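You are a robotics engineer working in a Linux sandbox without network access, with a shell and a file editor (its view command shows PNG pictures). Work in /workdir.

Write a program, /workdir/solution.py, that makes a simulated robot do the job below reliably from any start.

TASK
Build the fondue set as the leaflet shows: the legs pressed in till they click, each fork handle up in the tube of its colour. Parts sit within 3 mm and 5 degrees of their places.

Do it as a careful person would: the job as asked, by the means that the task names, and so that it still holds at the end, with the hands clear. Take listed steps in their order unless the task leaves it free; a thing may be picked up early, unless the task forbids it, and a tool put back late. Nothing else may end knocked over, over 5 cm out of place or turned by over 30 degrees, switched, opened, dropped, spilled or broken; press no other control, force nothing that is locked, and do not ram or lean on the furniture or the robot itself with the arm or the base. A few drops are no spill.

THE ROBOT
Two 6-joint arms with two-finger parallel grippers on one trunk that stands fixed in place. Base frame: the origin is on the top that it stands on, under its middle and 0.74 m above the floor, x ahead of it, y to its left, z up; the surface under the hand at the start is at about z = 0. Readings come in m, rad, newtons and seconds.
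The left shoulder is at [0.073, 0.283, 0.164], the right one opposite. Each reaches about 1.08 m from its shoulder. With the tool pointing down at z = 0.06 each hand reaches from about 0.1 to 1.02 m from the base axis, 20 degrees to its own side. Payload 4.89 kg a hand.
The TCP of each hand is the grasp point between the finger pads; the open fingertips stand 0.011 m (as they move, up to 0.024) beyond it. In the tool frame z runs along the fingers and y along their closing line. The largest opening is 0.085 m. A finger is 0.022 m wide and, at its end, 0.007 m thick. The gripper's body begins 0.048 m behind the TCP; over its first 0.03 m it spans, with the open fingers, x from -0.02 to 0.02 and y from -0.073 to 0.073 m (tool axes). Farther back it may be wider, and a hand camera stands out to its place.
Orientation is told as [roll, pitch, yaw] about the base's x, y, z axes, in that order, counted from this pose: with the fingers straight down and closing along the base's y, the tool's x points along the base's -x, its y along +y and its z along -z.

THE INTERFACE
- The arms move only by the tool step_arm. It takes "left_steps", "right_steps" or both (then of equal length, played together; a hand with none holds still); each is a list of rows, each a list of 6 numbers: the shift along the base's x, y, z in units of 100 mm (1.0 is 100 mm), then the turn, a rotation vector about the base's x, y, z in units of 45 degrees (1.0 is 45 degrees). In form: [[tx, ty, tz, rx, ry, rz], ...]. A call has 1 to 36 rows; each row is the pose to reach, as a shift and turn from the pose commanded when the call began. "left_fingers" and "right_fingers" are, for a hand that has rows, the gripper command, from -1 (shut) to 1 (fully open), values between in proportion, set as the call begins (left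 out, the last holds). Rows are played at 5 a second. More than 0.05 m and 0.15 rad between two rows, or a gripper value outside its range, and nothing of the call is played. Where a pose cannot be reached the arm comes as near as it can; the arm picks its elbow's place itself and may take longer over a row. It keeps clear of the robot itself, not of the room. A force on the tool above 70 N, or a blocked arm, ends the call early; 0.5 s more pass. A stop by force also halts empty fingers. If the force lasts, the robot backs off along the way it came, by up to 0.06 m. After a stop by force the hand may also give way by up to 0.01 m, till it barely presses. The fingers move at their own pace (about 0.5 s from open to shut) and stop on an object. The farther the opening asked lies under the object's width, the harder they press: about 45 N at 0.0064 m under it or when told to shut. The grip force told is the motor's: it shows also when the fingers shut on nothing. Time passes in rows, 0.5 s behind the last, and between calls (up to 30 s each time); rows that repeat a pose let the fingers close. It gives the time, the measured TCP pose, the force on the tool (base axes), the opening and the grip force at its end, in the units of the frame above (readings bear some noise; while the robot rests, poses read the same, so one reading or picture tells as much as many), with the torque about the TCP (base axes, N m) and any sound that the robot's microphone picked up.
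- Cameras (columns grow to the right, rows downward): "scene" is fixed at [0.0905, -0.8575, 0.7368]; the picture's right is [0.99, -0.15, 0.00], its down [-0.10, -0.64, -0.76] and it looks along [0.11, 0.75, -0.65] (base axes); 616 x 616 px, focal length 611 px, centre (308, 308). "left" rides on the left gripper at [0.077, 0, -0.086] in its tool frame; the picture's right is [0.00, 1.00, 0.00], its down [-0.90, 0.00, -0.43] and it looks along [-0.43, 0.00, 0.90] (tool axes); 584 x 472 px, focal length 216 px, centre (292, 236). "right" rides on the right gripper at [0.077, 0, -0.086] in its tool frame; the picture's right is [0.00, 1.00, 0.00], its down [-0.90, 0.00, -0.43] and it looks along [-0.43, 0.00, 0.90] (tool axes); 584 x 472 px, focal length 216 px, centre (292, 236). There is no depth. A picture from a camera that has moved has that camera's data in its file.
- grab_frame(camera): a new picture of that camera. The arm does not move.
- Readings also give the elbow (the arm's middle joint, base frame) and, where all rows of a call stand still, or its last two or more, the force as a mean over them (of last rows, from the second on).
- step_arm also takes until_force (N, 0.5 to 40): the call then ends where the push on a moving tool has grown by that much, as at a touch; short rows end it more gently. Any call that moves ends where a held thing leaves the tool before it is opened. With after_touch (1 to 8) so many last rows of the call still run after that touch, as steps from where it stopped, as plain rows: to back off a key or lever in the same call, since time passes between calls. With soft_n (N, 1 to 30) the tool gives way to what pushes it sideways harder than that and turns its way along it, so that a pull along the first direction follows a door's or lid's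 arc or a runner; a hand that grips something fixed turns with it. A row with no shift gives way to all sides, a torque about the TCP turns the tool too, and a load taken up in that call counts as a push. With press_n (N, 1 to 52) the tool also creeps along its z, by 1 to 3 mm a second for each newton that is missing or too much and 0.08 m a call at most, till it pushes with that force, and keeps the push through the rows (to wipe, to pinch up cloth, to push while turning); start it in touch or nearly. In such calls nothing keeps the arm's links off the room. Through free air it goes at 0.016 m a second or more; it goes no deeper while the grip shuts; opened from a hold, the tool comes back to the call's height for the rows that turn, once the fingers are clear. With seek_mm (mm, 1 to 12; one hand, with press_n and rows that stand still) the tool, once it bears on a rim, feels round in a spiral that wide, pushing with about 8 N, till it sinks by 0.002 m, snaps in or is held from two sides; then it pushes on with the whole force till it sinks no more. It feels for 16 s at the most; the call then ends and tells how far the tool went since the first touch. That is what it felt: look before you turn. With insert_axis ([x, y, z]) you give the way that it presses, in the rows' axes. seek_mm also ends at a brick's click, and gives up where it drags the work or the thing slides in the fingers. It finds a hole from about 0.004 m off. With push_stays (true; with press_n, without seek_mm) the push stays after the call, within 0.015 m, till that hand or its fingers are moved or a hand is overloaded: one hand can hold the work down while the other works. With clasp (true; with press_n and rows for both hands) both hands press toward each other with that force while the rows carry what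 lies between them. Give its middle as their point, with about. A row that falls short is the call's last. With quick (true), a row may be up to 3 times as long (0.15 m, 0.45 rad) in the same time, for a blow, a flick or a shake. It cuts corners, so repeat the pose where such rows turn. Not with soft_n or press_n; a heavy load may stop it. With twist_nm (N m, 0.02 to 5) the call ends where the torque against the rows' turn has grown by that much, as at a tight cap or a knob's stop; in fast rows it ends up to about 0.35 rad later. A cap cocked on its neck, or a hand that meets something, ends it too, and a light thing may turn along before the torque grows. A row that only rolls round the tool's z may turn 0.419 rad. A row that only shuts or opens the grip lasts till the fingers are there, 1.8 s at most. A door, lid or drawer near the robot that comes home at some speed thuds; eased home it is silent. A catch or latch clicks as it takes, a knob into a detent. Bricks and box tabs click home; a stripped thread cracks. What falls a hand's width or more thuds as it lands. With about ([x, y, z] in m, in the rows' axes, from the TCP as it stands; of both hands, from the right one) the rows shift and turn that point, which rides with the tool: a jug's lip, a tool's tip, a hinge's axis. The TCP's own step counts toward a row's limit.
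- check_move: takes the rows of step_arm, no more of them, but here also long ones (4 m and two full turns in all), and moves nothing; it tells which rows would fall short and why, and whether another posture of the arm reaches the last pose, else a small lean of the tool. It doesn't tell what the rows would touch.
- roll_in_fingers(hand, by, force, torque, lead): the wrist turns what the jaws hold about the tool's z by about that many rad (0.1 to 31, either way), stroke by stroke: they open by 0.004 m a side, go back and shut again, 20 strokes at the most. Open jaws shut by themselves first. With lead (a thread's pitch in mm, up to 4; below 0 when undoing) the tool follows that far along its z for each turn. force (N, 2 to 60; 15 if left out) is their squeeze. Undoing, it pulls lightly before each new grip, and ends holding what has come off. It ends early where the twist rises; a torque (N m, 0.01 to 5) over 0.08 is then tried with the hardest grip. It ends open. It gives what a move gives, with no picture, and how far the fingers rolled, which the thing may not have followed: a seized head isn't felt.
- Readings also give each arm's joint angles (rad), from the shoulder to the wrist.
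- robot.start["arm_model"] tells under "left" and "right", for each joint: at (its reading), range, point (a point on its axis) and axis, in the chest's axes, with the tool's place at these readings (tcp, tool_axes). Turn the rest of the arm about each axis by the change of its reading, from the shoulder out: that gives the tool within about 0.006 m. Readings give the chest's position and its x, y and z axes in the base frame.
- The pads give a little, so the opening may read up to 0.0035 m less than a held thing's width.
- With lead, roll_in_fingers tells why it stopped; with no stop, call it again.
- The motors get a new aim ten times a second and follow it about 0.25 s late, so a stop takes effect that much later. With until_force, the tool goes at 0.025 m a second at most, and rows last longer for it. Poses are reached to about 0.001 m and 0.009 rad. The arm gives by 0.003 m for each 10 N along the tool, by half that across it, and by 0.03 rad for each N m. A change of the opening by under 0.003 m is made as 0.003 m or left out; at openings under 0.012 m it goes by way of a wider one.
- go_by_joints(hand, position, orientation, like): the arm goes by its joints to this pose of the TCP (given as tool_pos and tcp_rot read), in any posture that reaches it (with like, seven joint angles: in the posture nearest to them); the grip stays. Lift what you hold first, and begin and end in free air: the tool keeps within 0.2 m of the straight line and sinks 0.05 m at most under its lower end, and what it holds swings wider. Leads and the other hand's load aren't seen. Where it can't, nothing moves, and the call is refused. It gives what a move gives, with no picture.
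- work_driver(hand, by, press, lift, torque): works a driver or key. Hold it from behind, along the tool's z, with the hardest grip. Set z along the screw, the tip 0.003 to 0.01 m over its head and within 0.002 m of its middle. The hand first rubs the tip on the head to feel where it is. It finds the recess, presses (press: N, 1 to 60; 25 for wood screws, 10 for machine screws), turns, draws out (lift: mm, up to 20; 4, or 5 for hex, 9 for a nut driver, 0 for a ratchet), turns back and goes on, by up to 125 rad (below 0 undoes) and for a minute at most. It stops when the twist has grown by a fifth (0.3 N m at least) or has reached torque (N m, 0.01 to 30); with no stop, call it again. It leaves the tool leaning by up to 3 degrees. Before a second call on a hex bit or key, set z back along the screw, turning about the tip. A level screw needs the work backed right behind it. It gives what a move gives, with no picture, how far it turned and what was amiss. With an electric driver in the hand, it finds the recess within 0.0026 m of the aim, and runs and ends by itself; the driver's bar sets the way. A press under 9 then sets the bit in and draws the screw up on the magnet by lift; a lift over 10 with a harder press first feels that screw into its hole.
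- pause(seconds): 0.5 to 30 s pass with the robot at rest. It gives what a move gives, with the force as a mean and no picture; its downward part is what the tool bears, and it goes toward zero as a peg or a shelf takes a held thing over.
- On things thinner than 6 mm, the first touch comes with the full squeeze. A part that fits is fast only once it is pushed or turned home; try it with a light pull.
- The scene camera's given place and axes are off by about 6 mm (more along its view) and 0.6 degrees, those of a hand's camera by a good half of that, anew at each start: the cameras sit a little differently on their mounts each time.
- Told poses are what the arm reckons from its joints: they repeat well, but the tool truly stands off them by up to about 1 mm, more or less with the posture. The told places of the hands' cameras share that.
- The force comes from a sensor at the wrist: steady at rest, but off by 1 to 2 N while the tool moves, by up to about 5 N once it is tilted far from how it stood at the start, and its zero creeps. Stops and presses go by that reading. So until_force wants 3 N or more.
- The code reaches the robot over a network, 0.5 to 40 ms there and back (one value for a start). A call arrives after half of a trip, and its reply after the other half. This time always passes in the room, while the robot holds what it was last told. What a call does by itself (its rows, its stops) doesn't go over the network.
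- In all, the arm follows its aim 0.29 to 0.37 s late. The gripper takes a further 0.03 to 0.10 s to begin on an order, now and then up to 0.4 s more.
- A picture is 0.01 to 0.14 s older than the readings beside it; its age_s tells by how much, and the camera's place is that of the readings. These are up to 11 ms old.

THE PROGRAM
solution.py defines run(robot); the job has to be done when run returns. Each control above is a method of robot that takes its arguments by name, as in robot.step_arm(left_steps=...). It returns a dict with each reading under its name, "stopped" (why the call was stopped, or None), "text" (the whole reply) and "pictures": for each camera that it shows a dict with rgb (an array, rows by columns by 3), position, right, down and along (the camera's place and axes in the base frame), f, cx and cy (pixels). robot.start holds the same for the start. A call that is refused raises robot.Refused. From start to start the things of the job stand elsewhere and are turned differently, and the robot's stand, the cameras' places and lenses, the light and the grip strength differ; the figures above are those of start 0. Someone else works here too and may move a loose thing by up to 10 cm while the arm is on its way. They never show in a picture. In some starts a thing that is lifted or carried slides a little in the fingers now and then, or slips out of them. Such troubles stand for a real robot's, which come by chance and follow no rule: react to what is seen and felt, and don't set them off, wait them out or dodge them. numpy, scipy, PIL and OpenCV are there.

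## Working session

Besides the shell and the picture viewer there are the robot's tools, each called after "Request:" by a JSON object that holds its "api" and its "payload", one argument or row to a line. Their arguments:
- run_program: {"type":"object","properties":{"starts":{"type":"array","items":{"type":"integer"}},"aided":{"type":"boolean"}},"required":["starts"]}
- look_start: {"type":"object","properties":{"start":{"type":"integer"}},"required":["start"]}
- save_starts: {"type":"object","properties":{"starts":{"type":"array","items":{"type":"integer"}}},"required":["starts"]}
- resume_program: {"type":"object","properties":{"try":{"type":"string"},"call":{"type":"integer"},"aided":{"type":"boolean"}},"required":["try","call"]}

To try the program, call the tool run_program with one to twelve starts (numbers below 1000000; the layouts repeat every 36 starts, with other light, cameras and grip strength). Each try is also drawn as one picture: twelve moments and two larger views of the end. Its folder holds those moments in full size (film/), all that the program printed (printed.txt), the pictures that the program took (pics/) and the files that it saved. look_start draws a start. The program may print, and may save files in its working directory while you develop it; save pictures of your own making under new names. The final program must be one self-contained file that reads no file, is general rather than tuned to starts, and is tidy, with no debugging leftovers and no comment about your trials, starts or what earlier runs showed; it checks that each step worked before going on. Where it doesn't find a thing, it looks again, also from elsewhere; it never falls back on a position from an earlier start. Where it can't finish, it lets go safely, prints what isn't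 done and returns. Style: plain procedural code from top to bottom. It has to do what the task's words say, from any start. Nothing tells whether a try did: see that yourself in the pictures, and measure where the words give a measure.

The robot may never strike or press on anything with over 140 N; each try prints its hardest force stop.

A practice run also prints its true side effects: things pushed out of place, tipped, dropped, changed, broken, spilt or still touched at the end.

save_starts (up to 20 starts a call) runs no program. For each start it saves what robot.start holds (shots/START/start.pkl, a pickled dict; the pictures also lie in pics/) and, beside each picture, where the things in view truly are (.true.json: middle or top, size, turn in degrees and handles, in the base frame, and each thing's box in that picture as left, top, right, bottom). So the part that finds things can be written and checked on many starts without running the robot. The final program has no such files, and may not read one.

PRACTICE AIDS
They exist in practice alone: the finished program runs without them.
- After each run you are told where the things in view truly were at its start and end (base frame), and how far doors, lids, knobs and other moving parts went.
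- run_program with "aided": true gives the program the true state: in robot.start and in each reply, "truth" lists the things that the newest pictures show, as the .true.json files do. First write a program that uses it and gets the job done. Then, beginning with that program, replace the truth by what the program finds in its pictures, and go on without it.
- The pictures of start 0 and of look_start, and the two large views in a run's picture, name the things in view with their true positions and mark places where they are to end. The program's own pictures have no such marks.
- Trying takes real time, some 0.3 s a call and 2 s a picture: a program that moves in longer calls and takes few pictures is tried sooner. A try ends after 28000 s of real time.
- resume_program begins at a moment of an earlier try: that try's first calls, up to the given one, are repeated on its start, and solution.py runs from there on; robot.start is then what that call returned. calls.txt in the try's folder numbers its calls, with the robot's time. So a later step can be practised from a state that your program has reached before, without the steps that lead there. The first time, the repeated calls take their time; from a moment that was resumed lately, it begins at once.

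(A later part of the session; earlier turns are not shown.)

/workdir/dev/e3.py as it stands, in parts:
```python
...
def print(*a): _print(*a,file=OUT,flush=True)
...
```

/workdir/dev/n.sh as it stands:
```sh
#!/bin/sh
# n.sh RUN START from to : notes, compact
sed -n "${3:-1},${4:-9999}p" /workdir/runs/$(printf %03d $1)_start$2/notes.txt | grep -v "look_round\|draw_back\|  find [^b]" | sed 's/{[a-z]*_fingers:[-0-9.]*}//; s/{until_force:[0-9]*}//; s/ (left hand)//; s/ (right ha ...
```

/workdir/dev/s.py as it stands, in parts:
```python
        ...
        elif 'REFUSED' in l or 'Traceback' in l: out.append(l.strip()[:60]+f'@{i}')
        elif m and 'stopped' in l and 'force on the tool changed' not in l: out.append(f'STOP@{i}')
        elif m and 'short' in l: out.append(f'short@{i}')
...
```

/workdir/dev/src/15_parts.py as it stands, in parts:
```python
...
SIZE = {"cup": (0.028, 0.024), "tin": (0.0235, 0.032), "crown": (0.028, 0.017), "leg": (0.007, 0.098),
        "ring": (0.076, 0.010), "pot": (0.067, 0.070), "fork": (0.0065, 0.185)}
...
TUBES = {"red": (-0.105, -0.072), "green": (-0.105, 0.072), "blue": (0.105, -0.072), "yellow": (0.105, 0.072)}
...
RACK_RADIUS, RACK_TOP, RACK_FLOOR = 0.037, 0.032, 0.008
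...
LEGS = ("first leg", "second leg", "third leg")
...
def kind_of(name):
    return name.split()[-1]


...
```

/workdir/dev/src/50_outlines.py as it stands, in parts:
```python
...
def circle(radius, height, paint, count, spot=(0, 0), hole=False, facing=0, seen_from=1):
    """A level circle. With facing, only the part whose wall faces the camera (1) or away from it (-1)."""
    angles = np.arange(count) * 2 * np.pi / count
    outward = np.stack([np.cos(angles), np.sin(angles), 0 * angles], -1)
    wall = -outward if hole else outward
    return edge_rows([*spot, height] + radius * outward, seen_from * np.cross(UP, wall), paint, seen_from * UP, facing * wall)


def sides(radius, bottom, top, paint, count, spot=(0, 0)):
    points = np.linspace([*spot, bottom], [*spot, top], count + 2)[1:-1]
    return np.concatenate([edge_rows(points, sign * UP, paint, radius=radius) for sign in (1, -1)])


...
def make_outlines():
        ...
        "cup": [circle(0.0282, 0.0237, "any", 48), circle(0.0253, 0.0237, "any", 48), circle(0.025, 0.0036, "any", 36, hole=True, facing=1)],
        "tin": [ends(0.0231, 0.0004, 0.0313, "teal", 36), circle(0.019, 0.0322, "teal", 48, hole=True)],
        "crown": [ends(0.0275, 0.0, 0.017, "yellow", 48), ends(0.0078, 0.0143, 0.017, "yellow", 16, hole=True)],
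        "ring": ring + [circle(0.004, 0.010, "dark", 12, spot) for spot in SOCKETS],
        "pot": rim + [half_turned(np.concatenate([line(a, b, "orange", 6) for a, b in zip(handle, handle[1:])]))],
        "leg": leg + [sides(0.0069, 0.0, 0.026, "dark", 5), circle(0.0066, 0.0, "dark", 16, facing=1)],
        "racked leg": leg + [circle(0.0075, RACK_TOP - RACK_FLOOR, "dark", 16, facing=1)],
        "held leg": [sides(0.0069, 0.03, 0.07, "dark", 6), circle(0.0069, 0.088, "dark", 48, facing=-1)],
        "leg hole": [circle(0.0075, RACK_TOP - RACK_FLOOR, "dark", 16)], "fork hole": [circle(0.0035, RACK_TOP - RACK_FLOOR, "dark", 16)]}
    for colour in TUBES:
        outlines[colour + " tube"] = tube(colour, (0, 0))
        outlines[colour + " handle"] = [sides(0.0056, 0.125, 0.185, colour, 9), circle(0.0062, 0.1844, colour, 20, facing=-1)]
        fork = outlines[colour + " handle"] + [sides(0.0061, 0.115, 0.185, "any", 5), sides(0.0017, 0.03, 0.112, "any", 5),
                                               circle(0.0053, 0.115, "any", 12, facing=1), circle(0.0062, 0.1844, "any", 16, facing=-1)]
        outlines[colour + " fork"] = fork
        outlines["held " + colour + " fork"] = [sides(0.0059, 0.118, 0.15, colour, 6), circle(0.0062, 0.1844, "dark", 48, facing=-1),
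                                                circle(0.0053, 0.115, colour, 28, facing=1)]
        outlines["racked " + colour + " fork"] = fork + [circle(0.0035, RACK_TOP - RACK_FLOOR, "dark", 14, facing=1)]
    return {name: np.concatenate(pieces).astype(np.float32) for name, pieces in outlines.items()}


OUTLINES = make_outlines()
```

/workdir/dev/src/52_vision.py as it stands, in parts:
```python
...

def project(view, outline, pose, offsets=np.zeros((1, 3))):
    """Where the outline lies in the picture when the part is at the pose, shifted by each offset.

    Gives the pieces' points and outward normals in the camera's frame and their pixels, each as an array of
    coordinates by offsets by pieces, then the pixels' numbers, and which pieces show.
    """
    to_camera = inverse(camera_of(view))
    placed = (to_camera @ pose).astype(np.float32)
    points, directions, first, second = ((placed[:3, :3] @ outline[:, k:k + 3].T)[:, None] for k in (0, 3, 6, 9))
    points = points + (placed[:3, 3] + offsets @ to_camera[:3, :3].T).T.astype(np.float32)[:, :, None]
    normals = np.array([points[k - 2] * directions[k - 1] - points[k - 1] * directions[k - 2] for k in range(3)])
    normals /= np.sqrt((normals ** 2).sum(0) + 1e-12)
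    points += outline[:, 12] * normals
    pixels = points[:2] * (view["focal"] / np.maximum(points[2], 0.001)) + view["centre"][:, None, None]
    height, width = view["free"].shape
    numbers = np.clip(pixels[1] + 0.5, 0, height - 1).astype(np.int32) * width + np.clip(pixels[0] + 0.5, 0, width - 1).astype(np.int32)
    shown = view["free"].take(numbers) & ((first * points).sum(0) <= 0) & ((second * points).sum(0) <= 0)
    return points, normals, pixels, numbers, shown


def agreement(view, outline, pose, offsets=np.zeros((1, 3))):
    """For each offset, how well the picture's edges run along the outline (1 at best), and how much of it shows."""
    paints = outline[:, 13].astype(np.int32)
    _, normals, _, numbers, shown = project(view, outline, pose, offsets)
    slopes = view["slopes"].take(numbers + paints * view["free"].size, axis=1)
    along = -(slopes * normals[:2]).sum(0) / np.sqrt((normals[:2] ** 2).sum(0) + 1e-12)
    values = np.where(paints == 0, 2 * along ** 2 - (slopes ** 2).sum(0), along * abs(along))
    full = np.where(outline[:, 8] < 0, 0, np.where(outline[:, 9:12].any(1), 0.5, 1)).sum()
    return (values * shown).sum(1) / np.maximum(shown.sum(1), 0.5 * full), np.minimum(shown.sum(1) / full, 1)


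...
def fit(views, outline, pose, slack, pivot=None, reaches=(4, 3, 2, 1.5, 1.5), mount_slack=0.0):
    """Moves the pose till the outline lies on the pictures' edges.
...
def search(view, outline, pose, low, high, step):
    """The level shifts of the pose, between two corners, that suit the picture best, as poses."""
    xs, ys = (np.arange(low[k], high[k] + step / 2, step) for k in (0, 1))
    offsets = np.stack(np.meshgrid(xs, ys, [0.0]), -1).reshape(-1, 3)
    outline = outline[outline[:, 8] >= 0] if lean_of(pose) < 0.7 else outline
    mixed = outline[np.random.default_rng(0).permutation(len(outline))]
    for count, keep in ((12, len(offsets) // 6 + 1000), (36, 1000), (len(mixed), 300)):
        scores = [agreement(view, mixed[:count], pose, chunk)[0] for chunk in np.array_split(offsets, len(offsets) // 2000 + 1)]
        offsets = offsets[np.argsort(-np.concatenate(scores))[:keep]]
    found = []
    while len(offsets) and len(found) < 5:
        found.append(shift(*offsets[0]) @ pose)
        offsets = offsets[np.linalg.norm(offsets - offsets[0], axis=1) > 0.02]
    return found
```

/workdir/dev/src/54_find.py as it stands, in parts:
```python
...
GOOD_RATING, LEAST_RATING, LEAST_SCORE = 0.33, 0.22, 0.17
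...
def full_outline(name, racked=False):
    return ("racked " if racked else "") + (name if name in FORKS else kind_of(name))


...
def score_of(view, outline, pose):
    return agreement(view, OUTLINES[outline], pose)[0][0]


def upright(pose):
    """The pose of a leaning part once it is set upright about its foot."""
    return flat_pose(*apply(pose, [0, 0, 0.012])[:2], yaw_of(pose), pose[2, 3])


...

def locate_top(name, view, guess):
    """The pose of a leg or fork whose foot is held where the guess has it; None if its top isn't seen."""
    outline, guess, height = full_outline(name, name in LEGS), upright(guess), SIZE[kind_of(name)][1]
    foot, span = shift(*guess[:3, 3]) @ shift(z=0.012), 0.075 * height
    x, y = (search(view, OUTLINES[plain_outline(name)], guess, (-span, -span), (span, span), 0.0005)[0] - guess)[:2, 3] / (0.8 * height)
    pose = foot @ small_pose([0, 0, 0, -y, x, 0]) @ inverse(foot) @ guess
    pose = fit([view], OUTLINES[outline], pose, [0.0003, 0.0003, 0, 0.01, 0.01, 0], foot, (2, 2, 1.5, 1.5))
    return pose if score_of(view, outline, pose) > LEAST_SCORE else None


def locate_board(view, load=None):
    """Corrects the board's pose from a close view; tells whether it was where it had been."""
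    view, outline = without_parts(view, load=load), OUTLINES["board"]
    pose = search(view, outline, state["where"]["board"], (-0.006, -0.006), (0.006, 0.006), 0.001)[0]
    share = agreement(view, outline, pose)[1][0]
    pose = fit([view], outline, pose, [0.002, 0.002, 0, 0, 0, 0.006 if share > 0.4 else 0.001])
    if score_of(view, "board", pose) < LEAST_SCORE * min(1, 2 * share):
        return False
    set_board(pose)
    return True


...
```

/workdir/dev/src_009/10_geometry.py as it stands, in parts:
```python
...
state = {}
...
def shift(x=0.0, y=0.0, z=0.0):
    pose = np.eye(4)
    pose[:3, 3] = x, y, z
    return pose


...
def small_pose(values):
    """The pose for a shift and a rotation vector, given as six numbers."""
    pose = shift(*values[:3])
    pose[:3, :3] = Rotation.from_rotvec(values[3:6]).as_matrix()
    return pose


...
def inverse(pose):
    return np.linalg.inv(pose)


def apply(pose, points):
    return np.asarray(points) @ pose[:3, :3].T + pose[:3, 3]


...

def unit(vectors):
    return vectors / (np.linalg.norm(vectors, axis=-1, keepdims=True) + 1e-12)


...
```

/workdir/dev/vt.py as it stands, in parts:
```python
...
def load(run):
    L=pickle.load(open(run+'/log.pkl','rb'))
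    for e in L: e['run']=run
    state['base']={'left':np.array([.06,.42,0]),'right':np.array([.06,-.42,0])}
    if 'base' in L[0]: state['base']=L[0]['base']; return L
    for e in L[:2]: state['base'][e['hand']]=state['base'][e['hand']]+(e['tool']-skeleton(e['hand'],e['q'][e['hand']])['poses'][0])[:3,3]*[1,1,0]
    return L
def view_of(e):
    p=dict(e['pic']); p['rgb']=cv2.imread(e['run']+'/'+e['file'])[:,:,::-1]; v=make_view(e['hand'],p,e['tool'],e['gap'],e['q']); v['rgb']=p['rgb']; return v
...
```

```bash
cd /workdir; sh dev/n.sh 10 37 255 300 | cut -c1-220; echo; sh dev/n.sh 10 39 226 240 | cut -c1-220; grep -h SLID runs/010*/notes.txt | cut -c1-170 | head -40
```

```text
<<< install  -> True  (1.6s)
#184 do_stage:1330 l t=371.4 p=[0.4242 -0.4673 0.152] F=[0.5 0.6 -1.5] g=0.0853  
>>> install [pot left <32.4 56.1 62.0 y150.0 l156.0>]
locate pot v54 score 0.76 <393.0 -519.3 0.0 y-1.7 l0.0> ERR 1.0 0.7 0.0 yaw 0.3
#186 grip:1155 l t=373.3 p=[0.4269 -0.4638 0.1422] F=[0.5 -0.1 -1.0] g=0.0299  
#187 grip:1156 l t=377.9 p=[0.427 -0.4636 0.0617] F=[0.7 0.3 -1.1] g=0.0299  
locate pot v55 score 0.34 <392.4 -520.4 0.0 y-25.2 l0.0> ERR 0.4 -0.4 0.0 yaw -23.2
#189 grip:1160 l t=379.8 p=[0.4267 -0.4643 0.0622] F=[0.4 0.7 -1.0] g=0.0057  
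locate pot v56 score 0.37 <396.9 -520.4 0.0 y-6.7 l0.0> ERR 0.9 -1.4 0.0 yaw -7.7
grip [pot left <32.4 56.1 62.0 y150.0 l156.0>] -> <21.6 -63.1 58.7 y153.1 l156.1>  
#191 lift_out:1182 l t=382.2 p=[0.4274 -0.4634 0.1513] F=[0.4 -0.2 -4.6] g=0.0057  
lift_out [pot left] -> True  
#192 carry:1197 l t=385.1 p=[0.2892 -0.2823 0.2044] F=[-0.3 0.2 -3.8] g=0.0057  
#193 carry:1197 l t=388.0 p=[0.1866 -0.2119 0.2043] F=[-0.8 0.0 -2.5] g=0.0057  
held_pose pot v57 score -0.12 -> 0.45 SLID [1.853 0.944 -0.698] <128.1 -190.8 141.6 y-87.7 l1.2> ERR 0.6 0.8 -0.4 yaw -6.7 tilt 1
board v57 True score 0.35 share 0.28 ERR 1.9 0.0 -0.3 yaw -0.6
#195 put:1225 l t=390.2 p=[0.1853 -0.2143 0.179] F=[-1.4 0.5 -1.8] g=0.0057  
held_pose pot v58 score 0.42 -> 0.42  <125.8 -192.3 117.5 y-87.6 l0.0> ERR -0.2 0.7 -0.5 yaw -7.6
board v58 True score 0.32 share 0.26 ERR 2.1 0.1 -0.3 yaw -0.6
#197 put:1225 l t=391.6 p=[0.1854 -0.2143 0.1792] F=[-1.1 0.3 -1.8] g=0.0057  
#198 lower:1205 l t=394.4 p=[0.1853 -0.2139 0.1638] F=[-1.2 0.1 -2.0] g=0.0057  ['stopped in row 11
lower [pot left <185.5 -214.0 163.5 y68.3 l156.3>] -> True  
put [pot left <21.6 -63.1 58.7 y153.1 l156.1>] -> True  
#199 let_go:1133 l t=396.1 p=[0.1853 -0.214 0.1638] F=[-1.1 -0.3 0.5] g=0.0299  
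#200 rise:1129 l t=397.8 p=[0.1852 -0.214 0.2335] F=[-1.7 -0.2 0.2] g=0.0299  
board v59 True score 0.33 share 0.27 ERR 2.0 -0.2 -0.3 yaw -0.6
locate pot v59 score 0.63 <127.4 -192.2 102.0 y96.8 l0.0> ERR 1.4 0.8 0.0 yaw -2.2
check_place [pot left] -> False  
<<< install  -> False  (1.4s)
#202 do_stage:1330 l t=403.3 p=[0.4203 0.2862 0.3598] F=[-0.3 -0.6 -0.2] g=0.0299  
#203 do_stage:1330 r t=407.1 p=[0.0676 -0.1669 0.257] F=[0.1 -0.1 0.2] g=0.0853  
>>> install [pot right <32.4 56.1 64.1 y150.0 l180.0>]
board v60 True score 0.37 share 0.42 ERR 0.3 -0.6 -0.3 yaw -0.3
locate pot v60 score 0.84 <125.7 -193.7 102.0 y99.4 l0.0> ERR -0.3 -0.7 -0.0 yaw 0.4
check_place [pot right] -> False  
locate pot v61 score 0.84 <125.8 -193.7 102.0 y99.4 l0.0> ERR -0.2 -0.7 -0.0 yaw 0.4
#206 grip:1155 r t=409.2 p=[0.0651 -0.1707 0.246] F=[0.3 0.0 -0.7] g=0.0304  
#207 grip:1156 r t=413.5 p=[0.0651 -0.1707 0.1668] F=[0.4 0.0 -0.1] g=0.0304  
locate pot v62 score 0.64 <125.6 -193.7 102.0 y99.2 l0.0> ERR -0.4 -0.7 -0.0 yaw 0.2
#209 grip:1160 r t=415.7 p=[0.0654 -0.1712 0.1673] F=[-1.5 -1.1 2.4] g=0.0044  
locate pot v63 score 0.67 <125.8 -193.7 102.0 y145.7 l0.0> ERR 0.8 -0.7 -0.0 yaw 45.7
grip [pot right <32.4 56.1 64.1 y150.0 l180.0>] -> <-0.6 -63.6 66.2 y103.5 l179.2>  
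#211 lift_out:1182 r t=418.3 p=[0.0644 -0.1707 0.2561] F=[-0.2 0.0 -3.5] g=0.0044  
lift_out [pot right] -> True  
#212 carry:1197 r t=421.0 p=[0.1057 -0.1305 0.2073] F=[0.2 -0.2 -3.3] g=0.0044  
held_pose pot v64 score 0.08 -> 0.61 SLID [0.007 1.844 -0.935] <124.6 -190.0 140.7 y93.2 l1.8> ERR -1.0 -1.0 0.7 yaw 45.2 tilt 2

#165 rise:1129 l t=329.9 p=[0.3021 -0.056 0.1926] F=[0.2 0.3 -0.9] g=0.0339  
<<< install  -> True  (1.3s)
#166 do_stage:1330 l t=333.7 p=[0.312 0.2739 0.1255] F=[0.4 0.5 0.4] g=0.0851  
>>> install [ring left <33.0 57.2 25.5 y150.0 l180.0>]
locate ring v48 score 0.89 <320.6 207.1 0.0 y37.4 l0.0> ERR -0.4 0.1 0.0 yaw 0.4
#168 grip:1155 l t=335.5 p=[0.3118 0.2724 0.1158] F=[0.5 0.4 0.3] g=0.04  
#169 grip:1156 l t=340.0 p=[0.3127 0.2719 0.0324] F=[0.7 0.2 1.1] g=0.0403  ['stopped in row 20
locate ring v49 None
#171 let_go:1133 l t=341.7 p=[0.3123 0.272 0.0325] F=[0.1 0.2 0.0] g=0.04  
#172 rise:1129 l t=343.4 p=[0.3125 0.2719 0.1021] F=[0.1 0.3 -0.4] g=0.04  
grip [ring left <33.0 57.2 25.5 y150.0 l180.0>] -> None  
<<< install  -> False  
>>> survey [[ring]]
  held_pose cup v15 score 0.64 -> 0.70 SLID [0.079, 0.75, 0.557] <360.7 -23.0 91.5 y105.1 l0.5> ERR -0.4 0.1 0.5 tilt 0
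  held_pose tin v21 score 0.73 -> 0.83 SLID [0.133, 0.624, 1.028] <359.7 -23.8 90.7 y104.4 l0.7> ERR -0.4 0.4 0.7 tilt 0
  held_pose crown v27 score 0.53 -> 0.63 SLID [-0.084, -0.136, 0.495] <360.2 -24.2 99.9 y30.1 l0.3> ERR 0.2 -0.2 0.4 tilt 0
  held_pose pot v57 score -0.00 -> 0.48 SLID [-1.284, 1.058, -0.352] <358.4 -22.5 140.9 y89.7 l1.7> ERR -0.3 0.5 0.9 yaw -2.3 tilt 2
  held_pose tin v21 score 0.44 -> 0.70 SLID [0.484, -0.219, 1.239] <127.1 -191.9 91.4 y62.8 l1.0> ERR 0.9 0.3 1.4 tilt 1
  held_pose crown v28 score 0.39 -> 0.57 SLID [0.238, 0.409, -1.131] <126.0 -191.9 54.5 y-57.6 l0.4> ERR 2.0 -0.8 -1.0 tilt 0
  held_pose ring v51 score 0.75 -> 0.84 SLID [-0.532, 0.613, -0.652] <125.9 -191.2 143.4 y-27.8 l0.3> ERR 0.9 -0.2 -0.6 yaw 0.2 tilt 0
  held_pose pot v57 score -0.12 -> 0.45 SLID [1.853, 0.944, -0.698] <128.1 -190.8 141.6 y-87.7 l1.2> ERR 0.6 0.8 -0.4 yaw -6.7 tilt 1
  held_pose pot v64 score 0.08 -> 0.61 SLID [0.007, 1.844, -0.935] <124.6 -190.0 140.7 y93.2 l1.8> ERR -1.0 -1.0 0.7 yaw 45.2 tilt 2
  held_pose pot v65 score 0.54 -> 0.61 SLID [-0.05, 0.252, -0.112] <124.5 -192.8 117.7 y92.7 l0.2> ERR -0.5 -0.6 0.7 yaw 45.7 tilt 0
  held_pose pot v71 score 0.05 -> 0.76 SLID [-1.369, -0.948, -0.641] <124.2 -194.1 140.7 y92.3 l1.5> ERR 2.1 0.3 -0.3 yaw -1.7 tilt 2
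  held_pose pot v72 score 0.69 -> 0.75 SLID [0.05, -0.506, 0.128] <126.3 -191.9 118.0 y92.9 l0.4> ERR 1.6 0.0 0.0 yaw -1.1 tilt 1
  held_pose cup v15 score 0.62 -> 0.71 SLID [-0.115, -0.458, 1.235] <282.0 196.0 91.2 y34.8 l0.2> ERR -1.0 0.0 0.2 tilt 0
  held_pose crown v27 score 0.71 -> 0.78 SLID [0.298, -0.316, -0.308] <282.6 195.7 99.6 y65.1 l0.2> ERR 0.6 -0.2 -0.9 tilt 0
  held_pose third leg v46 score 0.50 -> 0.86 SLID [-2.623, 0.207, 0.021] <221.7 223.9 75.8 y139.7 l0.3> ERR -1.6 1.1 -0.2 tilt 0
  held_pose ring v51 score 0.62 -> 0.86 SLID [0.462, -0.875, 0.433] <284.2 195.1 143.8 y-55.3 l0.3> ERR 0.3 0.0 -0.2 yaw -0.3 tilt 0
  held_pose pot v57 score 0.24 -> 0.58 SLID [-1.862, -2.251, -0.461] <281.7 194.4 141.0 y4.6 l2.0> ERR -0.7 -0.5 -0.0 yaw 0.6 tilt 2
  held_pose red fork v147 score 0.67 -> 0.88 SLID [-0.171, -1.028, -1.458] <381.1 276.7 89.6 y-129.8 l0.7> ERR 0.2 -0.3 -0.9 tilt 0
  held_pose cup v15 score 0.54 -> 0.71 SLID [-0.903, 0.526, 0.787] <364.0 -30.9 91.8 y-69.1 l0.1> ERR 0.0 1.1 0.8 tilt 0
  held_pose tin v21 score 0.55 -> 0.80 SLID [0.265, 0.206, 1.428] <364.6 -31.6 91.4 y20.9 l0.7> ERR -0.6 1.4 1.4 tilt 0
  held_pose ring v59 score 0.74 -> 0.83 SLID [-0.943, -0.198, -0.053] <363.5 -33.2 144.6 y-9.3 l0.2> ERR -0.5 0.8 0.6 yaw -0.3 tilt 0
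  held_pose ring v60 score 0.68 -> 0.82 SLID [0.355, 0.525, 0.319] <364.9 -32.3 117.9 y-9.2 l0.2> ERR -0.2 0.7 -0.1 yaw -0.2 tilt 0
  held_pose pot v65 score 0.19 -> 0.52 SLID [1.51, -0.604, -0.955] <366.5 -33.6 140.9 y170.8 l1.7> ERR -0.4 0.9 -0.2 yaw 1.8 tilt 2
```

```bash
cd /workdir; sed -i "s/'force on the tool changed' not in l/'force on the tool change' not in l/" dev/s.py; sed -n 94,96p runs/010_start38/notes.txt | cut -c1-500; cat dev/aid.py dev/mk_resume.py; cat dev/e6.py | cut -c1-200 | tail -50; python3 - <<'E'
import pickle
L=pickle.load(open('runs/011_start36/log.pkl','rb'))
for t in L[3]['truth']:
    if 'fork' in t['name']: print(t)
E
```

```text
   #66 do_stage:1330 r t=151.5 p=[0.1204, -0.2951, 0.2089] F=[0.0, 0.7, 0.6] g=0.0853 {right_fingers:1} ["right hand out of reach, approached as far as the arm can: row 10 (row 10: the arm would meet the robot's body; short by 0.008 m and 0.017 rad)"]
   #67 draw_back:1069 l t=154.4 p=[0.3611, 0.2865, 0.3598] F=[-0.2, 0.1, -0.4] g=0.0853 {left_fingers:1} 
   #68 draw_back:1069 r t=157.3 p=[0.2612, -0.1602, 0.3606] F=[-0.1, -0.5, -0.5] g=0.0853 {right_fingers:1} 
def from_truth(T):
    W={}; legs=[]
    for t in T:
        n=t['name']; c=t['centre']; P=flat_pose(c[0],c[1],np.radians(t['yaw']),t['foot_top_z'][0])
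        n={'basalt board':'board','burner cup':'cup','fuel tin':'tin','flame crown':'crown','stand ring':'ring','enamel caquelon':'pot'}.get(n,n.replace(' dipping',''))
        if n=='stand leg': legs.append(P)
        elif n=='leaflet': W[n]=shift(0.5)
        elif 'rack' not in n: W[n]=P
    for n,P in zip(LEGS,sorted(legs,key=lambda P:P[1,3])): W[n]=P
    for n in list(W):
        if kind_of(n) in('leg','fork'): W[n+"'s rack"]=W[n]
    return W
def jobs():
    B=state['where']['board']
    return ([(n,raised(B,SEAT[n]),t) for n,t in(('cup',('cup',)),('tin',('cup',)),('crown',('tin','cup')))]
      +[(n,B@shift(*s,SEAT['leg']),(n,)) for n,s in zip(LEGS,SOCKETS)]+[('ring',raised(B,SEAT['ring']),('ring',)),('pot',raised(B,SEAT['pot']),('ring',))]
      +[(c+' fork',B@shift(*s,SEAT['fork']),(c+' fork',)) for c,s in TUBES.items()])
"""mk_resume.py RUNDIR CALL : prints python that restores the state logged at the last picture up to that call"""
import sys,pickle,base64
L=pickle.load(open(sys.argv[1]+'/log.pkl','rb')); e=[e for e in L if e['call']<=int(sys.argv[2])][-1]
d={k:e[k] for k in('base','mount','where','aboard')}
print(f'''
import pickle,base64
def restore(robot):
    class R: start=dict(robot.start,arm_model={{h:{{"point":[[0,0,0]]}} for h in HANDS}})
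    start_up(R); state['robot']=robot; state.update(pickle.loads(base64.b64decode({base64.b64encode(pickle.dumps(d))!r})))
    state['done']=set(state['aboard'])
''')

import pickle,base64
def restore(robot):
    class R: start=dict(robot.start,arm_model={h:{"point":[[0,0,0]]} for h in HANDS})
    start_up(R); state['robot']=robot; state.update(pickle.loads(base64.b64decode(b'gASVxhMAAAAAAAB9lCiMBGJhc2WUfZQojARsZWZ0lIwWbnVtcHkuX2NvcmUubXVsdGlhcnJheZSMDF9yZWNvbnN0cnVjdJSTlIwFbnVtcHmUjAduZGFy
    state['done']=set(state['aboard'])

def leanvec(P,T): return np.degrees([P[:3,2]@T[:3,0],P[:3,2]@T[:3,1]])
def settle(hand,goal):
    for k in range(4):
        m=tool_pose(hand); err=np.degrees(np.linalg.norm(turn_between(m,goal)[:2]))
        if err<0.15: break
        state['aim'][hand]=blend(state['aim'][hand],m,0.5)
        play(hand,[goal]*3)
    return k
def run(robot):
    restore(robot); name='green fork'; hand='left'; rng=np.random.default_rng(1)
    note_aboard(name,target_of(name)); let_go(name,hand)
    for trial in range(44):
        v=look(hand); locate_board(v); pose=locate_top(name,v,target_of(name))
        t=[t for t in _LOG[-1]['truth'] if t['name'].startswith('green')][0]
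        if pose is None: dbg('R none'); continue
        F=flat_pose(0,0,yaw_of(state['aim'][hand]))
        dbg('R   result tilt',t['tilt'],'yaw',t['yaw'],'lean in tool',np.round(leanvec(pose,F),2))
        up=lean_of(pose)<0.025
        heads=np.radians(rng.uniform(-180,180,30)) if up else np.arctan2(pose[1,2],pose[0,2])+np.array([1,-1])*np.pi/2
        base=upright(pose) if not up else shift(*(pose@shift(z=.17)-shift(z=.17))[:2,3],0.016)
        picks=np.array([flat_pose(*base[:2,3],h,0.016)@tool_on('fork',0,0) for h in heads])
        c=pose_costs(hand,picks,0.07,0.034,None,(name,)); pick=picks[np.argmin(c+rng.uniform(0,1,len(c)))]
        travel(hand,[raised(pick,0.07),pick],0.034)
        straight(hand,pick,step=0.01,rest=2)
        fine=trial%4>=2
        if fine: settle(hand,pick)
        seen=locate_top(name,look(hand),target_of(name)); T0=tool_pose(hand)
        set_fingers(hand,0.0); T1=tool_pose(hand)
        if up:
            rise(hand,0.01); straight(hand,raised(pick,-0.008),step=0.002,until_force=5)
            if fine: settle(hand,shift(z=tool_pose(hand)[2,3]-pick[2,3])@pick)
        T2=tool_pose(hand); F=flat_pose(0,0,yaw_of(pick)); Fz=state['reading'][hand+'_contact_force']
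        if trial%2:
            play(hand,[state['aim'][hand]]*6,0.016); g=gap_of(hand)
        else: g=0
        T3=tool_pose(hand)
        dbg('R',trial,'UP  ' if up else 'LEAN','fine' if fine else 'raw ','staged %.4f'%g,'seen',None if seen is None else np.round(leanvec(seen,F),2),'tool lean',*[np.round(-leanvec(T,F),2) for T in 
        let_go(name,hand)
CAP=900
{'name': 'green dipping fork', 'centre': [0.432, 0.081, 0.109], 'size': [0.013, 0.013, 0.185], 'yaw': -133.0, 'tilt': 0, 'foot_top_z': [0.016, 0.201]}
{'name': 'blue dipping fork', 'centre': [0.368, 0.401, 0.101], 'size': [0.013, 0.013, 0.185], 'yaw': -73.0, 'tilt': 0, 'foot_top_z': [0.008, 0.193]}
{'name': 'yellow dipping fork', 'centre': [0.42, 0.417, 0.101], 'size': [0.013, 0.013, 0.185], 'yaw': -73.0, 'tilt': 0, 'foot_top_z': [0.008, 0.193]}
{'name': 'red dipping fork', 'centre': [0.473, 0.433, 0.101], 'size': [0.013, 0.013, 0.185], 'yaw': -73.0, 'tilt': 0, 'foot_top_z': [0.008, 0.193]}
{'name': 'fork rack', 'centre': [0.394, 0.409, 0.016], 'size': [0.215, 0.056, 0.031], 'yaw': 17.0, 'tilt': 0, 'foot_top_z': [0.0, 0.031]}
```

```bash
cd /workdir; grep "^R" runs/011_start36/notes.txt | cut -c1-190 | paste - - | sed 's/tool lean//; s/result//; s/  */ /g' | awk '{print}' | cut -c1-230 | head -50
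```

```text
R tilt 3 yaw -133.0 lean in tool [-2.08 2.06]	R 0 LEAN raw staged 0.0000 seen [0.26 2.85] [-0.34 0.11] [-0.34 -0. ] [-0.34 -0. ] [-0.34 -0. ] [-0.4, -1.1, 1.3] head-fork -32
R tilt 0 yaw -133.0 lean in tool [ 0.52 -0.41]	R 1 UP raw staged 0.0165 seen [ 0.7 -0.31] [0.29 0. ] [0.29 0. ] [0.29 0. ] [-0.11 -0.29] [0.2, -0.2, 0.1] head-fork -52
R tilt 1 yaw -133.0 lean in tool [ 1.33 -0.45]	R 2 UP fine staged 0.0000 seen [0.89 1.13] [-0. -0.23] [-0.23 0.63] [-0. 0.11] [-0. 0.11] [5.2, 0.0, -2.0] head-fork 41
R tilt 3 yaw -133.0 lean in tool [-2.49 -0.89]	R 3 LEAN fine staged 0.0165 seen [0.14 2.92] [0.23 0. ] [0.23 0. ] [0.23 0. ] [0.23 0. ] [0.0, 0.0, -0.2] head-fork -29
R tilt 3 yaw -133.0 lean in tool [-2.67 0.6 ]	R 4 LEAN raw staged 0.0000 seen [ 0.41 -3.03] [0. 0.23] [-0.4 -0.11] [-0.4 -0.11] [-0.4 -0.11] [1.0, -0.5, 0.6] head-fork 49
R tilt 3 yaw -134.0 lean in tool [-2.73 -0.98]	R 5 LEAN raw staged 0.0165 seen [0.29 3.28] [0.17 0.23] [0.17 0.23] [0.17 0.23] [0.17 0.23] [-0.4, -1.1, -0.1] head-fork -21
R tilt 0 yaw -134.0 lean in tool [ 0.22 -0.39]	R 6 UP fine staged 0.0000 seen [0.7 0.1] [-0.11 -0. ] [-0.11 -0. ] [ 0.11 -0.17] [ 0.11 -0.17] [1.1, -0.7, -0.4] head-fork 60
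R tilt 2 yaw -134.0 lean in tool [-0.28 2.77]	R 7 LEAN fine staged 0.0165 seen [-0.13 2.8 ] [ 0.11 -0.17] [ 0.11 -0.17] [ 0.11 -0.17] [ 0.11 -0.17] [0.3, -0.3, 0.0] head-fork 66
R tilt 4 yaw -134.0 lean in tool [-2.86 -0.52]	R 8 LEAN raw staged 0.0000 seen [-3.07 3.28] [-0. -0.] [-0. -0.] [-0. -0.] [-0. -0.] [0.4, -0.2, 0.5] head-fork -14
R tilt 4 yaw -135.0 lean in tool [0.36 3.2 ]	R 9 LEAN raw staged 0.0165 seen [-3.76 3.25] [-0.11 0. ] [-0.11 0. ] [-0.11 0. ] [-0.11 0.11] [0.3, -0.6, 0.8] head-fork -19
R tilt 3 yaw -136.0 lean in tool [ 3.06 -0.82]	R 10 LEAN fine staged 0.0000 seen [0.11 2.95] [-0. 0.4] [-0. 0.29] [-0. 0.29] [-0. 0.29] [0.0, -0.4, -0.6] head-fork 57
R tilt 1 yaw -136.0 lean in tool [ 0.32 -0.37]	R 11 UP fine staged 0.0165 seen [ 0.37 -0.13] [ 0.11 -0.11] [ 0.11 -0.17] [-0. -0.11] [-0. -0.11] [-0.2, -0.4, 0.7] head-fork 46
R tilt 4 yaw -137.0 lean in tool [-2.52 2.5 ]	R 12 LEAN raw staged 0.0000 seen [1.42 3.22] [-0.11 -0.11] [-0.11 -0.11] [-0.11 -0.11] [-0.11 -0.11] [0.5, 0.0, 0.0] head-fork -87
R tilt 1 yaw -137.0 lean in tool [0.46 0.44]	R 13 UP raw staged 0.0165 seen [0.41 0.5 ] [-0.12 0.23] [-0.12 0.23] [-0.12 0.23] [-0.12 0.23] [0.4, 0.0, 1.1] head-fork 71
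R tilt 3 yaw -138.0 lean in tool [-2.78 0.55]	R 14 LEAN fine staged 0.0000 seen [0.24 2.99] [-0.11 -0.06] [-0.11 0. ] [-0.11 0. ] [-0.11 0. ] [0.7, 0.0, 0.4] head-fork -29
R tilt 4 yaw -138.0 lean in tool [-2.79 0.97]	R 15 LEAN fine staged 0.0165 seen [ 0.36 -3.16] [ 0.17 -0.17] [ 0.17 -0.17] [ 0.17 -0.17] [ 0.17 -0.17] [-0.2, -0.5, 0.7] head-fork 42
R tilt 1 yaw -137.0 lean in tool [ 0.44 -0.11]	R 16 UP raw staged 0.0000 seen [ 0.4 -0.41] [-0.12 -0.11] [-0.12 -0.11] [0.17 0.12] [0.17 0.12] [0.0, -1.0, 0.5] head-fork -51
R tilt 3 yaw -136.0 lean in tool [-1.17 2.59]	R 17 LEAN raw staged 0.0165 seen [-0.09 2.85] [-0.23 -0.11] [0.17 0.06] [0.17 0.06] [0.17 0.06] [0.4, -0.4, 0.0] head-fork -27
R tilt 1 yaw -136.0 lean in tool [ 0.32 -1.29]	R 18 UP fine staged 0.0000 seen [ 1.42 -0.67] [-0. -0.] [-0. -0.11] [ 0.11 -0. ] [ 0.11 -0. ] [0.4, -0.4, 0.5] head-fork -80
R tilt 3 yaw -136.0 lean in tool [3.21 0.42]	R 19 LEAN fine staged 0.0165 seen [ 0.23 -2.83] [0.11 0. ] [0.11 0. ] [0.11 0. ] [0.11 0. ] [-0.2, -0.6, 0.2] head-fork 18
R tilt 2 yaw -136.0 lean in tool [-2.07 -0.39]	R 20 LEAN raw staged 0.0000 seen [ 0.36 -2.37] [-0.11 0. ] [-0.11 0. ] [-0.11 0. ] [-0.11 0. ] [0.2, 0.1, 0.4] head-fork -61
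R tilt 4 yaw -135.0 lean in tool [-2.86 0.35]	R 21 LEAN raw staged 0.0165 seen [ 0.23 -3.1 ] [-0.06 -0.11] [-0.06 -0.23] [-0.06 -0.23] [-0.06 -0.23] [0.3, -0.6, 0.1] head-fork 20
R tilt 0 yaw -135.0 lean in tool [-0.05 0.64]	R 22 UP fine staged 0.0000 seen [ 1.01 -0.44] [-0.12 0.17] [-0. -0.11] [-0.12 0.11] [-0.12 0.11] [1.0, 0.1, -0.2] head-fork -26
R tilt 1 yaw -135.0 lean in tool [0.15 0.09]	R 23 UP fine staged 0.0165 seen [ 0.23 -0. ] [-0. 0.29] [-0. 0.29] [-0. -0.11] [-0. -0.11] [1.4, -0.2, -0.5] head-fork -50
R tilt 0 yaw -135.0 lean in tool [ 1.13 -0.06]	R 24 UP raw staged 0.0000 seen [ 1.09 -0.15] [ 0. -0.11] [ 0. -0.11] [ 0. -0.11] [ 0. -0.11] [-0.1, 0.1, 0.2] head-fork -46
R tilt 3 yaw -135.0 lean in tool [-0.96 2. ]	R 25 LEAN raw staged 0.0165 seen [0.2 2.28] [-0.11 -0.11] [-0.11 0. ] [-0.11 0. ] [-0.11 0. ] [0.3, 0.2, 0.8] head-fork -20
R tilt 4 yaw -135.0 lean in tool [-2.91 0.46]	R 26 LEAN fine staged 0.0000 seen [ 0.37 -3.13] [-0. 0.11] [-0. 0.11] [-0. 0.11] [-0. 0.11] [0.1, -0.4, 1.0] head-fork 61
R tilt 3 yaw -135.0 lean in tool [-1.04 -2.1 ]	R 27 LEAN fine staged 0.0165 seen [-2.9 2.66] [ 0.11 -0. ] [ 0.11 -0. ] [ 0.11 -0. ] [ 0.11 -0. ] [0.5, 0.1, 0.0] head-fork 34
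R tilt 4 yaw -136.0 lean in tool [ 3.52 -0.01]	R 28 LEAN raw staged 0.0000 seen [-2.5 3.24] [0.11 0. ] [0.11 0. ] [0.11 0. ] [0.11 0. ] [0.8, 0.1, 0.2] head-fork -55
R tilt 4 yaw -135.0 lean in tool [-0.12 3.36]	R 29 LEAN raw staged 0.0165 seen [0.19 3.22] [-0.12 -0.17] [-0.11 -0.17] [-0.11 -0.17] [-0.11 -0.17] [0.3, -0.8, 0.2] head-fork -54
R tilt 3 yaw -132.0 lean in tool [-2.56 -0.61]	R 30 LEAN fine staged 0.0000 seen [ 0.29 -2.73] [-0. -0.] [-0.12 -0.11] [-0.12 -0.11] [-0.12 -0.11] [-0.2, -0.7, 0.8] head-fork 47
R tilt 3 yaw -132.0 lean in tool [-0.57 -2.07]	R 31 LEAN fine staged 0.0165 seen [-0. -2.25] [-0. -0.11] [ 0. -0.17] [ 0. -0.17] [-0.4 0.17] [-0.3, -0.3, 0.1] head-fork 31
R tilt 4 yaw -132.0 lean in tool [-3.45 -0.35]	R 32 LEAN raw staged 0.0000 seen [0.47 3.42] [0.12 0.17] [0.12 0.17] [0.12 0.17] [0.12 0.17] [0.7, 0.2, 0.6] head-fork -53
R tilt 0 yaw -133.0 lean in tool [ 0.77 -0.65]	R 33 UP raw staged 0.0165 seen [ 1.23 -0.16] [-0.12 0.11] [-0.12 0.11] [-0.23 0.11] [-0.17 0.12] [-0.1, -0.3, 0.3] head-fork 82
R tilt 1 yaw -132.0 lean in tool [ 1.05 -0.58]	R 34 UP fine staged 0.0000 seen [ 1.23 -0.42] [0.23 0.17] [0.23 0.06] [-0.11 -0.06] [-0.11 -0.06] [-0.2, -1.6, 2.2] head-fork 75
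R tilt 4 yaw -133.0 lean in tool [-2.86 -0.06]	R 35 LEAN fine staged 0.0165 seen [0.17 3.13] [ 0.11 -0.23] [ 0.12 -0.11] [ 0.12 -0.11] [ 0.12 -0.11] [0.1, -0.2, 0.7] head-fork -13
R tilt 3 yaw -133.0 lean in tool [-0.44 -3.08]	R 36 LEAN raw staged 0.0000 seen [0.54 3.3 ] [-0.17 0.23] [-0.23 0.23] [-0.23 0.23] [-0.23 0.23] [0.5, -0.6, -0.7] head-fork -21
R tilt 3 yaw -134.0 lean in tool [ 3.21 -0.03]	R 37 LEAN raw staged 0.0165 seen [0.75 2.83] [-0. -0.] [-0. -0.] [-0. -0.] [-0. -0.] [0.4, 0.0, 1.2] head-fork 69
R tilt 2 yaw -134.0 lean in tool [2.5 0.07]	R 38 LEAN fine staged 0.0000 seen [ 0.23 -2.05] [ 0.11 -0.23] [ 0.11 -0.23] [ 0.11 -0.23] [ 0.11 -0.23] [-0.2, -0.7, -0.7] head-fork -19
R tilt 4 yaw -134.0 lean in tool [ 1.69 -2.63]	R 39 LEAN fine staged 0.0165 seen [-3.08 3.13] [0. 0.29] [0. 0.29] [0. 0.29] [0. 0.29] [-0.3, -0.9, 0.4] head-fork 14
R tilt 3 yaw -134.0 lean in tool [2.62 2.05]	R 40 LEAN raw staged 0.0000 seen [-3.45 3.2 ] [-0. 0.11] [-0. 0.11] [-0. 0.11] [-0. 0.11] [0.4, -0.3, 0.0] head-fork -38
R tilt 4 yaw -134.0 lean in tool [-1.77 2.35]	R 41 LEAN raw staged 0.0165 seen [-2.65 3.2 ] [ 0.11 -0.12] [ 0.12 -0.11] [ 0.12 -0.11] [ 0.12 -0.11] [0.3, -0.5, 1.1] head-fork -1
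R tilt 2 yaw -135.0 lean in tool [-2.26 0.54]	R 42 LEAN fine staged 0.0000 seen [ 1.49 -2.32] [ 0.29 -0.29] [ 0.29 -0.29] [ 0.29 -0.29] [ 0.29 -0.29] [0.5, -0.5, -0.6] head-fork 76
R tilt 4 yaw -135.0 lean in tool [-0.8 -3.06]	R 43 LEAN fine staged 0.0165 seen [-2.26 3.48] [-0.06 -0.11] [-0.06 0. ] [-0.06 0. ] [-0.06 0. ] [0.2, -0.1, 0.8] head-fork 62
```

```bash
cd /workdir; cp -r dev/src dev/src_010; python3 - <<'E'
import re
def sub(f,a,b,n=1):
    s=open(f).read(); assert s.count(a)>=1,(f,a); open(f,'w').write(s.replace(a,b) if n==0 else s.replace(a,b,n))
f='dev/src/52_vision.py'
sub(f,'''def project(view, outline, pose, offsets=np.zeros((1, 3))):
    """Where the outline lies in the picture when the part is at the pose, shifted by each offset.
''','''def project(view, outline, pose, offsets=np.zeros((1, 3)), shear=1.0):
    """Where the outline lies in the picture when the part is at the pose, shifted by each offset (each piece by its shear).
''')
sub(f,'''    points = points + (placed[:3, 3] + offsets @ to_camera[:3, :3].T).T.astype(np.float32)[:, :, None]
''','''    points = points + placed[:3, 3, None, None] + (to_camera[:3, :3] @ offsets.T).astype(np.float32)[:, :, None] * shear
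''')
sub(f,'def agreement(view, outline, pose, offsets=np.zeros((1, 3))):','def agreement(view, outline, pose, offsets=np.zeros((1, 3)), shear=1.0):')
sub(f,'_, normals, _, numbers, shown = project(view, outline, pose, offsets)','_, normals, _, numbers, shown = project(view, outline, pose, offsets, shear)')
sub(f,'''    xs, ys = (np.arange(low[k], high[k] + step / 2, step) for k in (0, 1))
    offsets = np.stack(np.meshgrid(xs, ys, [0.0]), -1).reshape(-1, 3)
    outline = outline[''','''    offsets = grid(low, high, step)
    outline = outline[''')
sub('dev/src/10_geometry.py','''def unit(''','''def grid(low, high, step):
    """Level shifts that fill the rectangle between two corners."""
    xs, ys = (np.arange(low[k], high[k] + step / 2, step) for k in (0, 1))
    return np.stack(np.meshgrid(xs, ys, [0.0]), -1).reshape(-1, 3)


def unit(''')
f='dev/src/50_outlines.py'
s=open(f).read(); a=s.index('        outlines[colour + " handle"] ='); b=s.index('    return {name: np.conc')
s=s[:a]+'''        outlines[colour + " handle"] = [sides(0.0056, 0.125, 0.185, colour, 9), circle(0.006, 0.1838, colour, 20, facing=-1)]
        handle_ends = [circle(0.006, 0.1838, "any", 40, facing=-1), circle(0.0055, 0.115, "any", 20, facing=1)]
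        fork = outlines[colour + " handle"] + handle_ends + [sides(0.0061, 0.115, 0.185, "any", 5), sides(0.0017, 0.056, 0.112, "any", 4)]
        outlines[colour + " fork"] = fork
        outlines["held " + colour + " fork"] = handle_ends + [sides(0.0059, 0.118, 0.15, colour, 6), sides(0.0017, 0.03, 0.112, "any", 5)]
        outlines["racked " + colour + " fork"] = fork + [circle(0.0034, RACK_TOP - RACK_FLOOR, "dark", 24, facing=1)]
'''+s[b:]
s=s.replace('"fork hole": [circle(0.0035,','"fork hole": [circle(0.0034,')
open(f,'w').write(s)
f='dev/src/54_find.py'
s=open(f).read(); a=s.index('def locate_top('); b=s.index('def locate_board(')
s=s[:a]+'''def locate_top(name, view, guess):
    """The pose of a leg or fork whose foot is held where the guess has it; None if its top isn't seen."""
    outline, guess, height = full_outline(name, name in LEGS), upright(guess), SIZE[kind_of(name)][1]
    foot, tops = shift(*guess[:3, 3]), grid((-0.08, -0.08), (0.08, 0.08), 0.0025)
    tops = tops[np.linalg.norm(tops, axis=1) < 0.08]
    x, y, _ = tops[agreement(view, OUTLINES[outline], guess, height * tops, OUTLINES[outline][:, 2] / height)[0].argmax()]
    pose = foot @ small_pose([0, 0, 0, -y, x, 0]) @ inverse(foot) @ guess
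    pose = fit([view], OUTLINES[outline], pose, [0.0001, 0.0001, 0, 0.01, 0.01, 0], foot, (2, 2, 1.5, 1.5))
    return pose if score_of(view, outline, pose) > LEAST_SCORE else None


'''+s[b:]
open(f,'w').write(s)
E
cat > /tmp/t1.py <<'E'
exec(open('/workdir/dev/vt.py').read())
L=load('/workdir/runs/011_start36'); name='green fork'; R=[]
for i,e in enumerate(L):
    state['mount']=e['mount']; state['where']=dict(e['where']); state['aboard']=dict(e['aboard']); v=view_of(e)
    t=[t for t in e['truth'] if t['name'].startswith('green')][0]
    G=state['where']['board']@shift(*TUBES['green'],.016); t0=time.time(); P=locate_top(name,v,G); dt=time.time()-t0
    T=e['tool']; m=apply(P,[0,0,.0925]); err=m-t['centre']
    R.append((P[:2,2],T[:2,0],T[:2,1],err[:2],t['tilt'],score_of(v,name,P)))
R=[np.array(x) for x in zip(*R)]
err=R[3]-np.median(R[3],0); print('offset',np.median(R[3],0)*1000,dt)
for k,n in((0,'hover'),(1,'close')):
    ex=(err*R[1]).sum(1)[k::2]*1000; ey=(err*R[2]).sum(1)[k::2]*1000
    print(n,'x',ex.mean().round(2),ex.std().round(2),abs(ex).max().round(1),'y',ey.mean().round(2),ey.std().round(2),'score',R[5][k::2].mean(),R[5][k::2].min())
d=np.degrees(R[0][1::2]-R[0][0::2]); xa,ya,xb,yb=R[1][0::2],R[2][0::2],R[1][1::2],R[2][1::2]
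A=np.concatenate([np.stack([-xa[:,k],-ya[:,k],xb[:,k],yb[:,k]],1) for k in(0,1)]); s=np.linalg.lstsq(A,d.T.ravel(),rcond=None)[0]
print('bias deg hover x,y close x,y',s,'resid',(A@s-d.T.ravel()).std(),abs(A@s-d.T.ravel()).max())
E
OPENBLAS_NUM_THREADS=1 python3 /tmp/t1.py
```

```text
offset [ 0.38 -0.53] 0.028661012649536133
hover x 0.01 0.42 0.9 y 0.03 0.47 score 0.619257055074161 0.36704727271934606
close x 0.0 0.42 0.9 y -0.07 0.47 score 0.6275562331262613 0.519110780013235
bias deg hover x,y close x,y [ 0.04  0.02 -0.03  0.04] resid 0.1854369491892984 0.4409725689304397
```

```bash
cd /workdir; python3 - <<'E'
import re,glob,collections,numpy as np
D=collections.defaultdict(list)
for f in glob.glob('runs/0[01][09]_*/notes.txt'):
    for l in open(f):
        m=re.match(r'  locate (.*) v\d+ score ([-\d.]+) .*ERR (\S+) (\S+) (\S+)',l)
        if m:
            k=m[1].split()[-1]; e=np.hypot(float(m[3]),float(m[4])); D[k,e>6].append(float(m[2]))
for k in sorted(D): print(k,len(D[k]),np.percentile(D[k],[0,5,25,50,75,100]).round(2))
D=collections.defaultdict(list)
for f in glob.glob('runs/010_*/notes.txt'):
    for l in open(f):
        m=re.match(r'  find (.*) \[([\d.]+) ',l)
        if m: D[m[1].split()[-1]].append(float(m[2]))
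for k in D: print(k,np.round(sorted(D[k]),2)[::max(1,len(D[k])//25)])
E
grep -n "find_part\|def \|rating" /tmp/*.py | head -20; ls /tmp/*.py
```

```text
('crown', np.False_) 24 [0.52 0.56 0.69 0.74 0.77 0.8 ]
('cup', np.False_) 27 [0.44 0.5  0.58 0.69 0.74 0.79]
('fork', np.False_) 84 [0.35 0.43 0.57 0.67 0.75 0.87]
('fork', np.True_) 39 [0.18 0.18 0.26 0.43 0.5  0.73]
('leg', np.False_) 39 [0.77 0.78 0.91 0.93 0.94 0.97]
('pot', np.False_) 30 [0.34 0.42 0.6  0.7  0.78 0.89]
('ring', np.False_) 21 [0.72 0.73 0.77 0.82 0.89 0.91]
('tin', np.False_) 25 [0.56 0.66 0.74 0.78 0.84 0.88]
board [0.32 0.34 0.34 0.34 0.35 0.35 0.37 0.38 0.39 0.39 0.4  0.4  0.4  0.41
 0.41 0.41 0.42 0.42 0.42 0.42 0.43 0.43 0.43 0.43 0.43 0.44 0.44 0.44
 0.46 0.56]
pot [0.51 0.59 0.62 0.62 0.63]
ring [0.82 0.83 0.83 0.84 0.84]
tin [0.48 0.55 0.56 0.65]
crown [0.33 0.46 0.65 0.74]
cup [0.55 0.57 0.64 0.64]
fork [0.15 0.19 0.19 0.2  0.21 0.24 0.26 0.34 0.42 0.44 0.48 0.48 0.49 0.52
 0.56 0.58 0.6  0.61 0.63 0.66 0.68 0.68 0.69 0.7  0.74 0.78]
leg [0.76 0.76 0.8  0.8  0.81 0.81 0.82 0.84 0.84 0.84 0.86 0.87]
/tmp/b.py:6:def bd(g):
/tmp/b.py:17:def f(g):
/tmp/b.py:31:def ring(g):
/tmp/e6_body.py:1:def leanvec(P,T): return np.degrees([P[:3,2]@T[:3,0],P[:3,2]@T[:3,1]])
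/tmp/e6_body.py:2:def settle(hand,goal):
/tmp/e6_body.py:9:def run(robot):
/tmp/t12.py:3:def held_outline(n):
/tmp/t12.py:8:def held_pose(name,view,tool,in_tool,outline,SW=0.012):
/tmp/t13.py:2:exec(open('/tmp/t12.py').read().split("rng=")[0].split("load(RUNS[0])")[1].split("def held_pose")[0])
/tmp/t13.py:3:def held_pose(name,view,tool,in_tool,outline):
/tmp/t3.py:4:def dr(r,a,b,p,n=40): return {'top far':circle(r,b,p,n,facing=-1),'top near':circle(r,b,p,n,facing=1),'bot near':circle(r,a,p,n,facing=1)}
/tmp/t7.py:3:def rate(V,o,P):
/tmp/t8.py:2:_fp=find_part; _fb=find_board; R={}
/tmp/t8.py:3:def find_part(n,v,t): r=_fp(n,v,t); R[n]=r; return r
/tmp/t8.py:4:def find_board(v): r=_fb(v); R['board']=r; return r
/tmp/a.py
/tmp/b.py
/tmp/e6_body.py
/tmp/t.py
/tmp/t1.py
/tmp/t10.py
/tmp/t11.py
/tmp/t12.py
/tmp/t13.py
/tmp/t14.py
/tmp/t15.py
/tmp/t16.py
/tmp/t2.py
/tmp/t3.py
/tmp/t4.py
/tmp/t5.py
/tmp/t6.py
/tmp/t7.py
/tmp/t8.py
/tmp/t9.py
```

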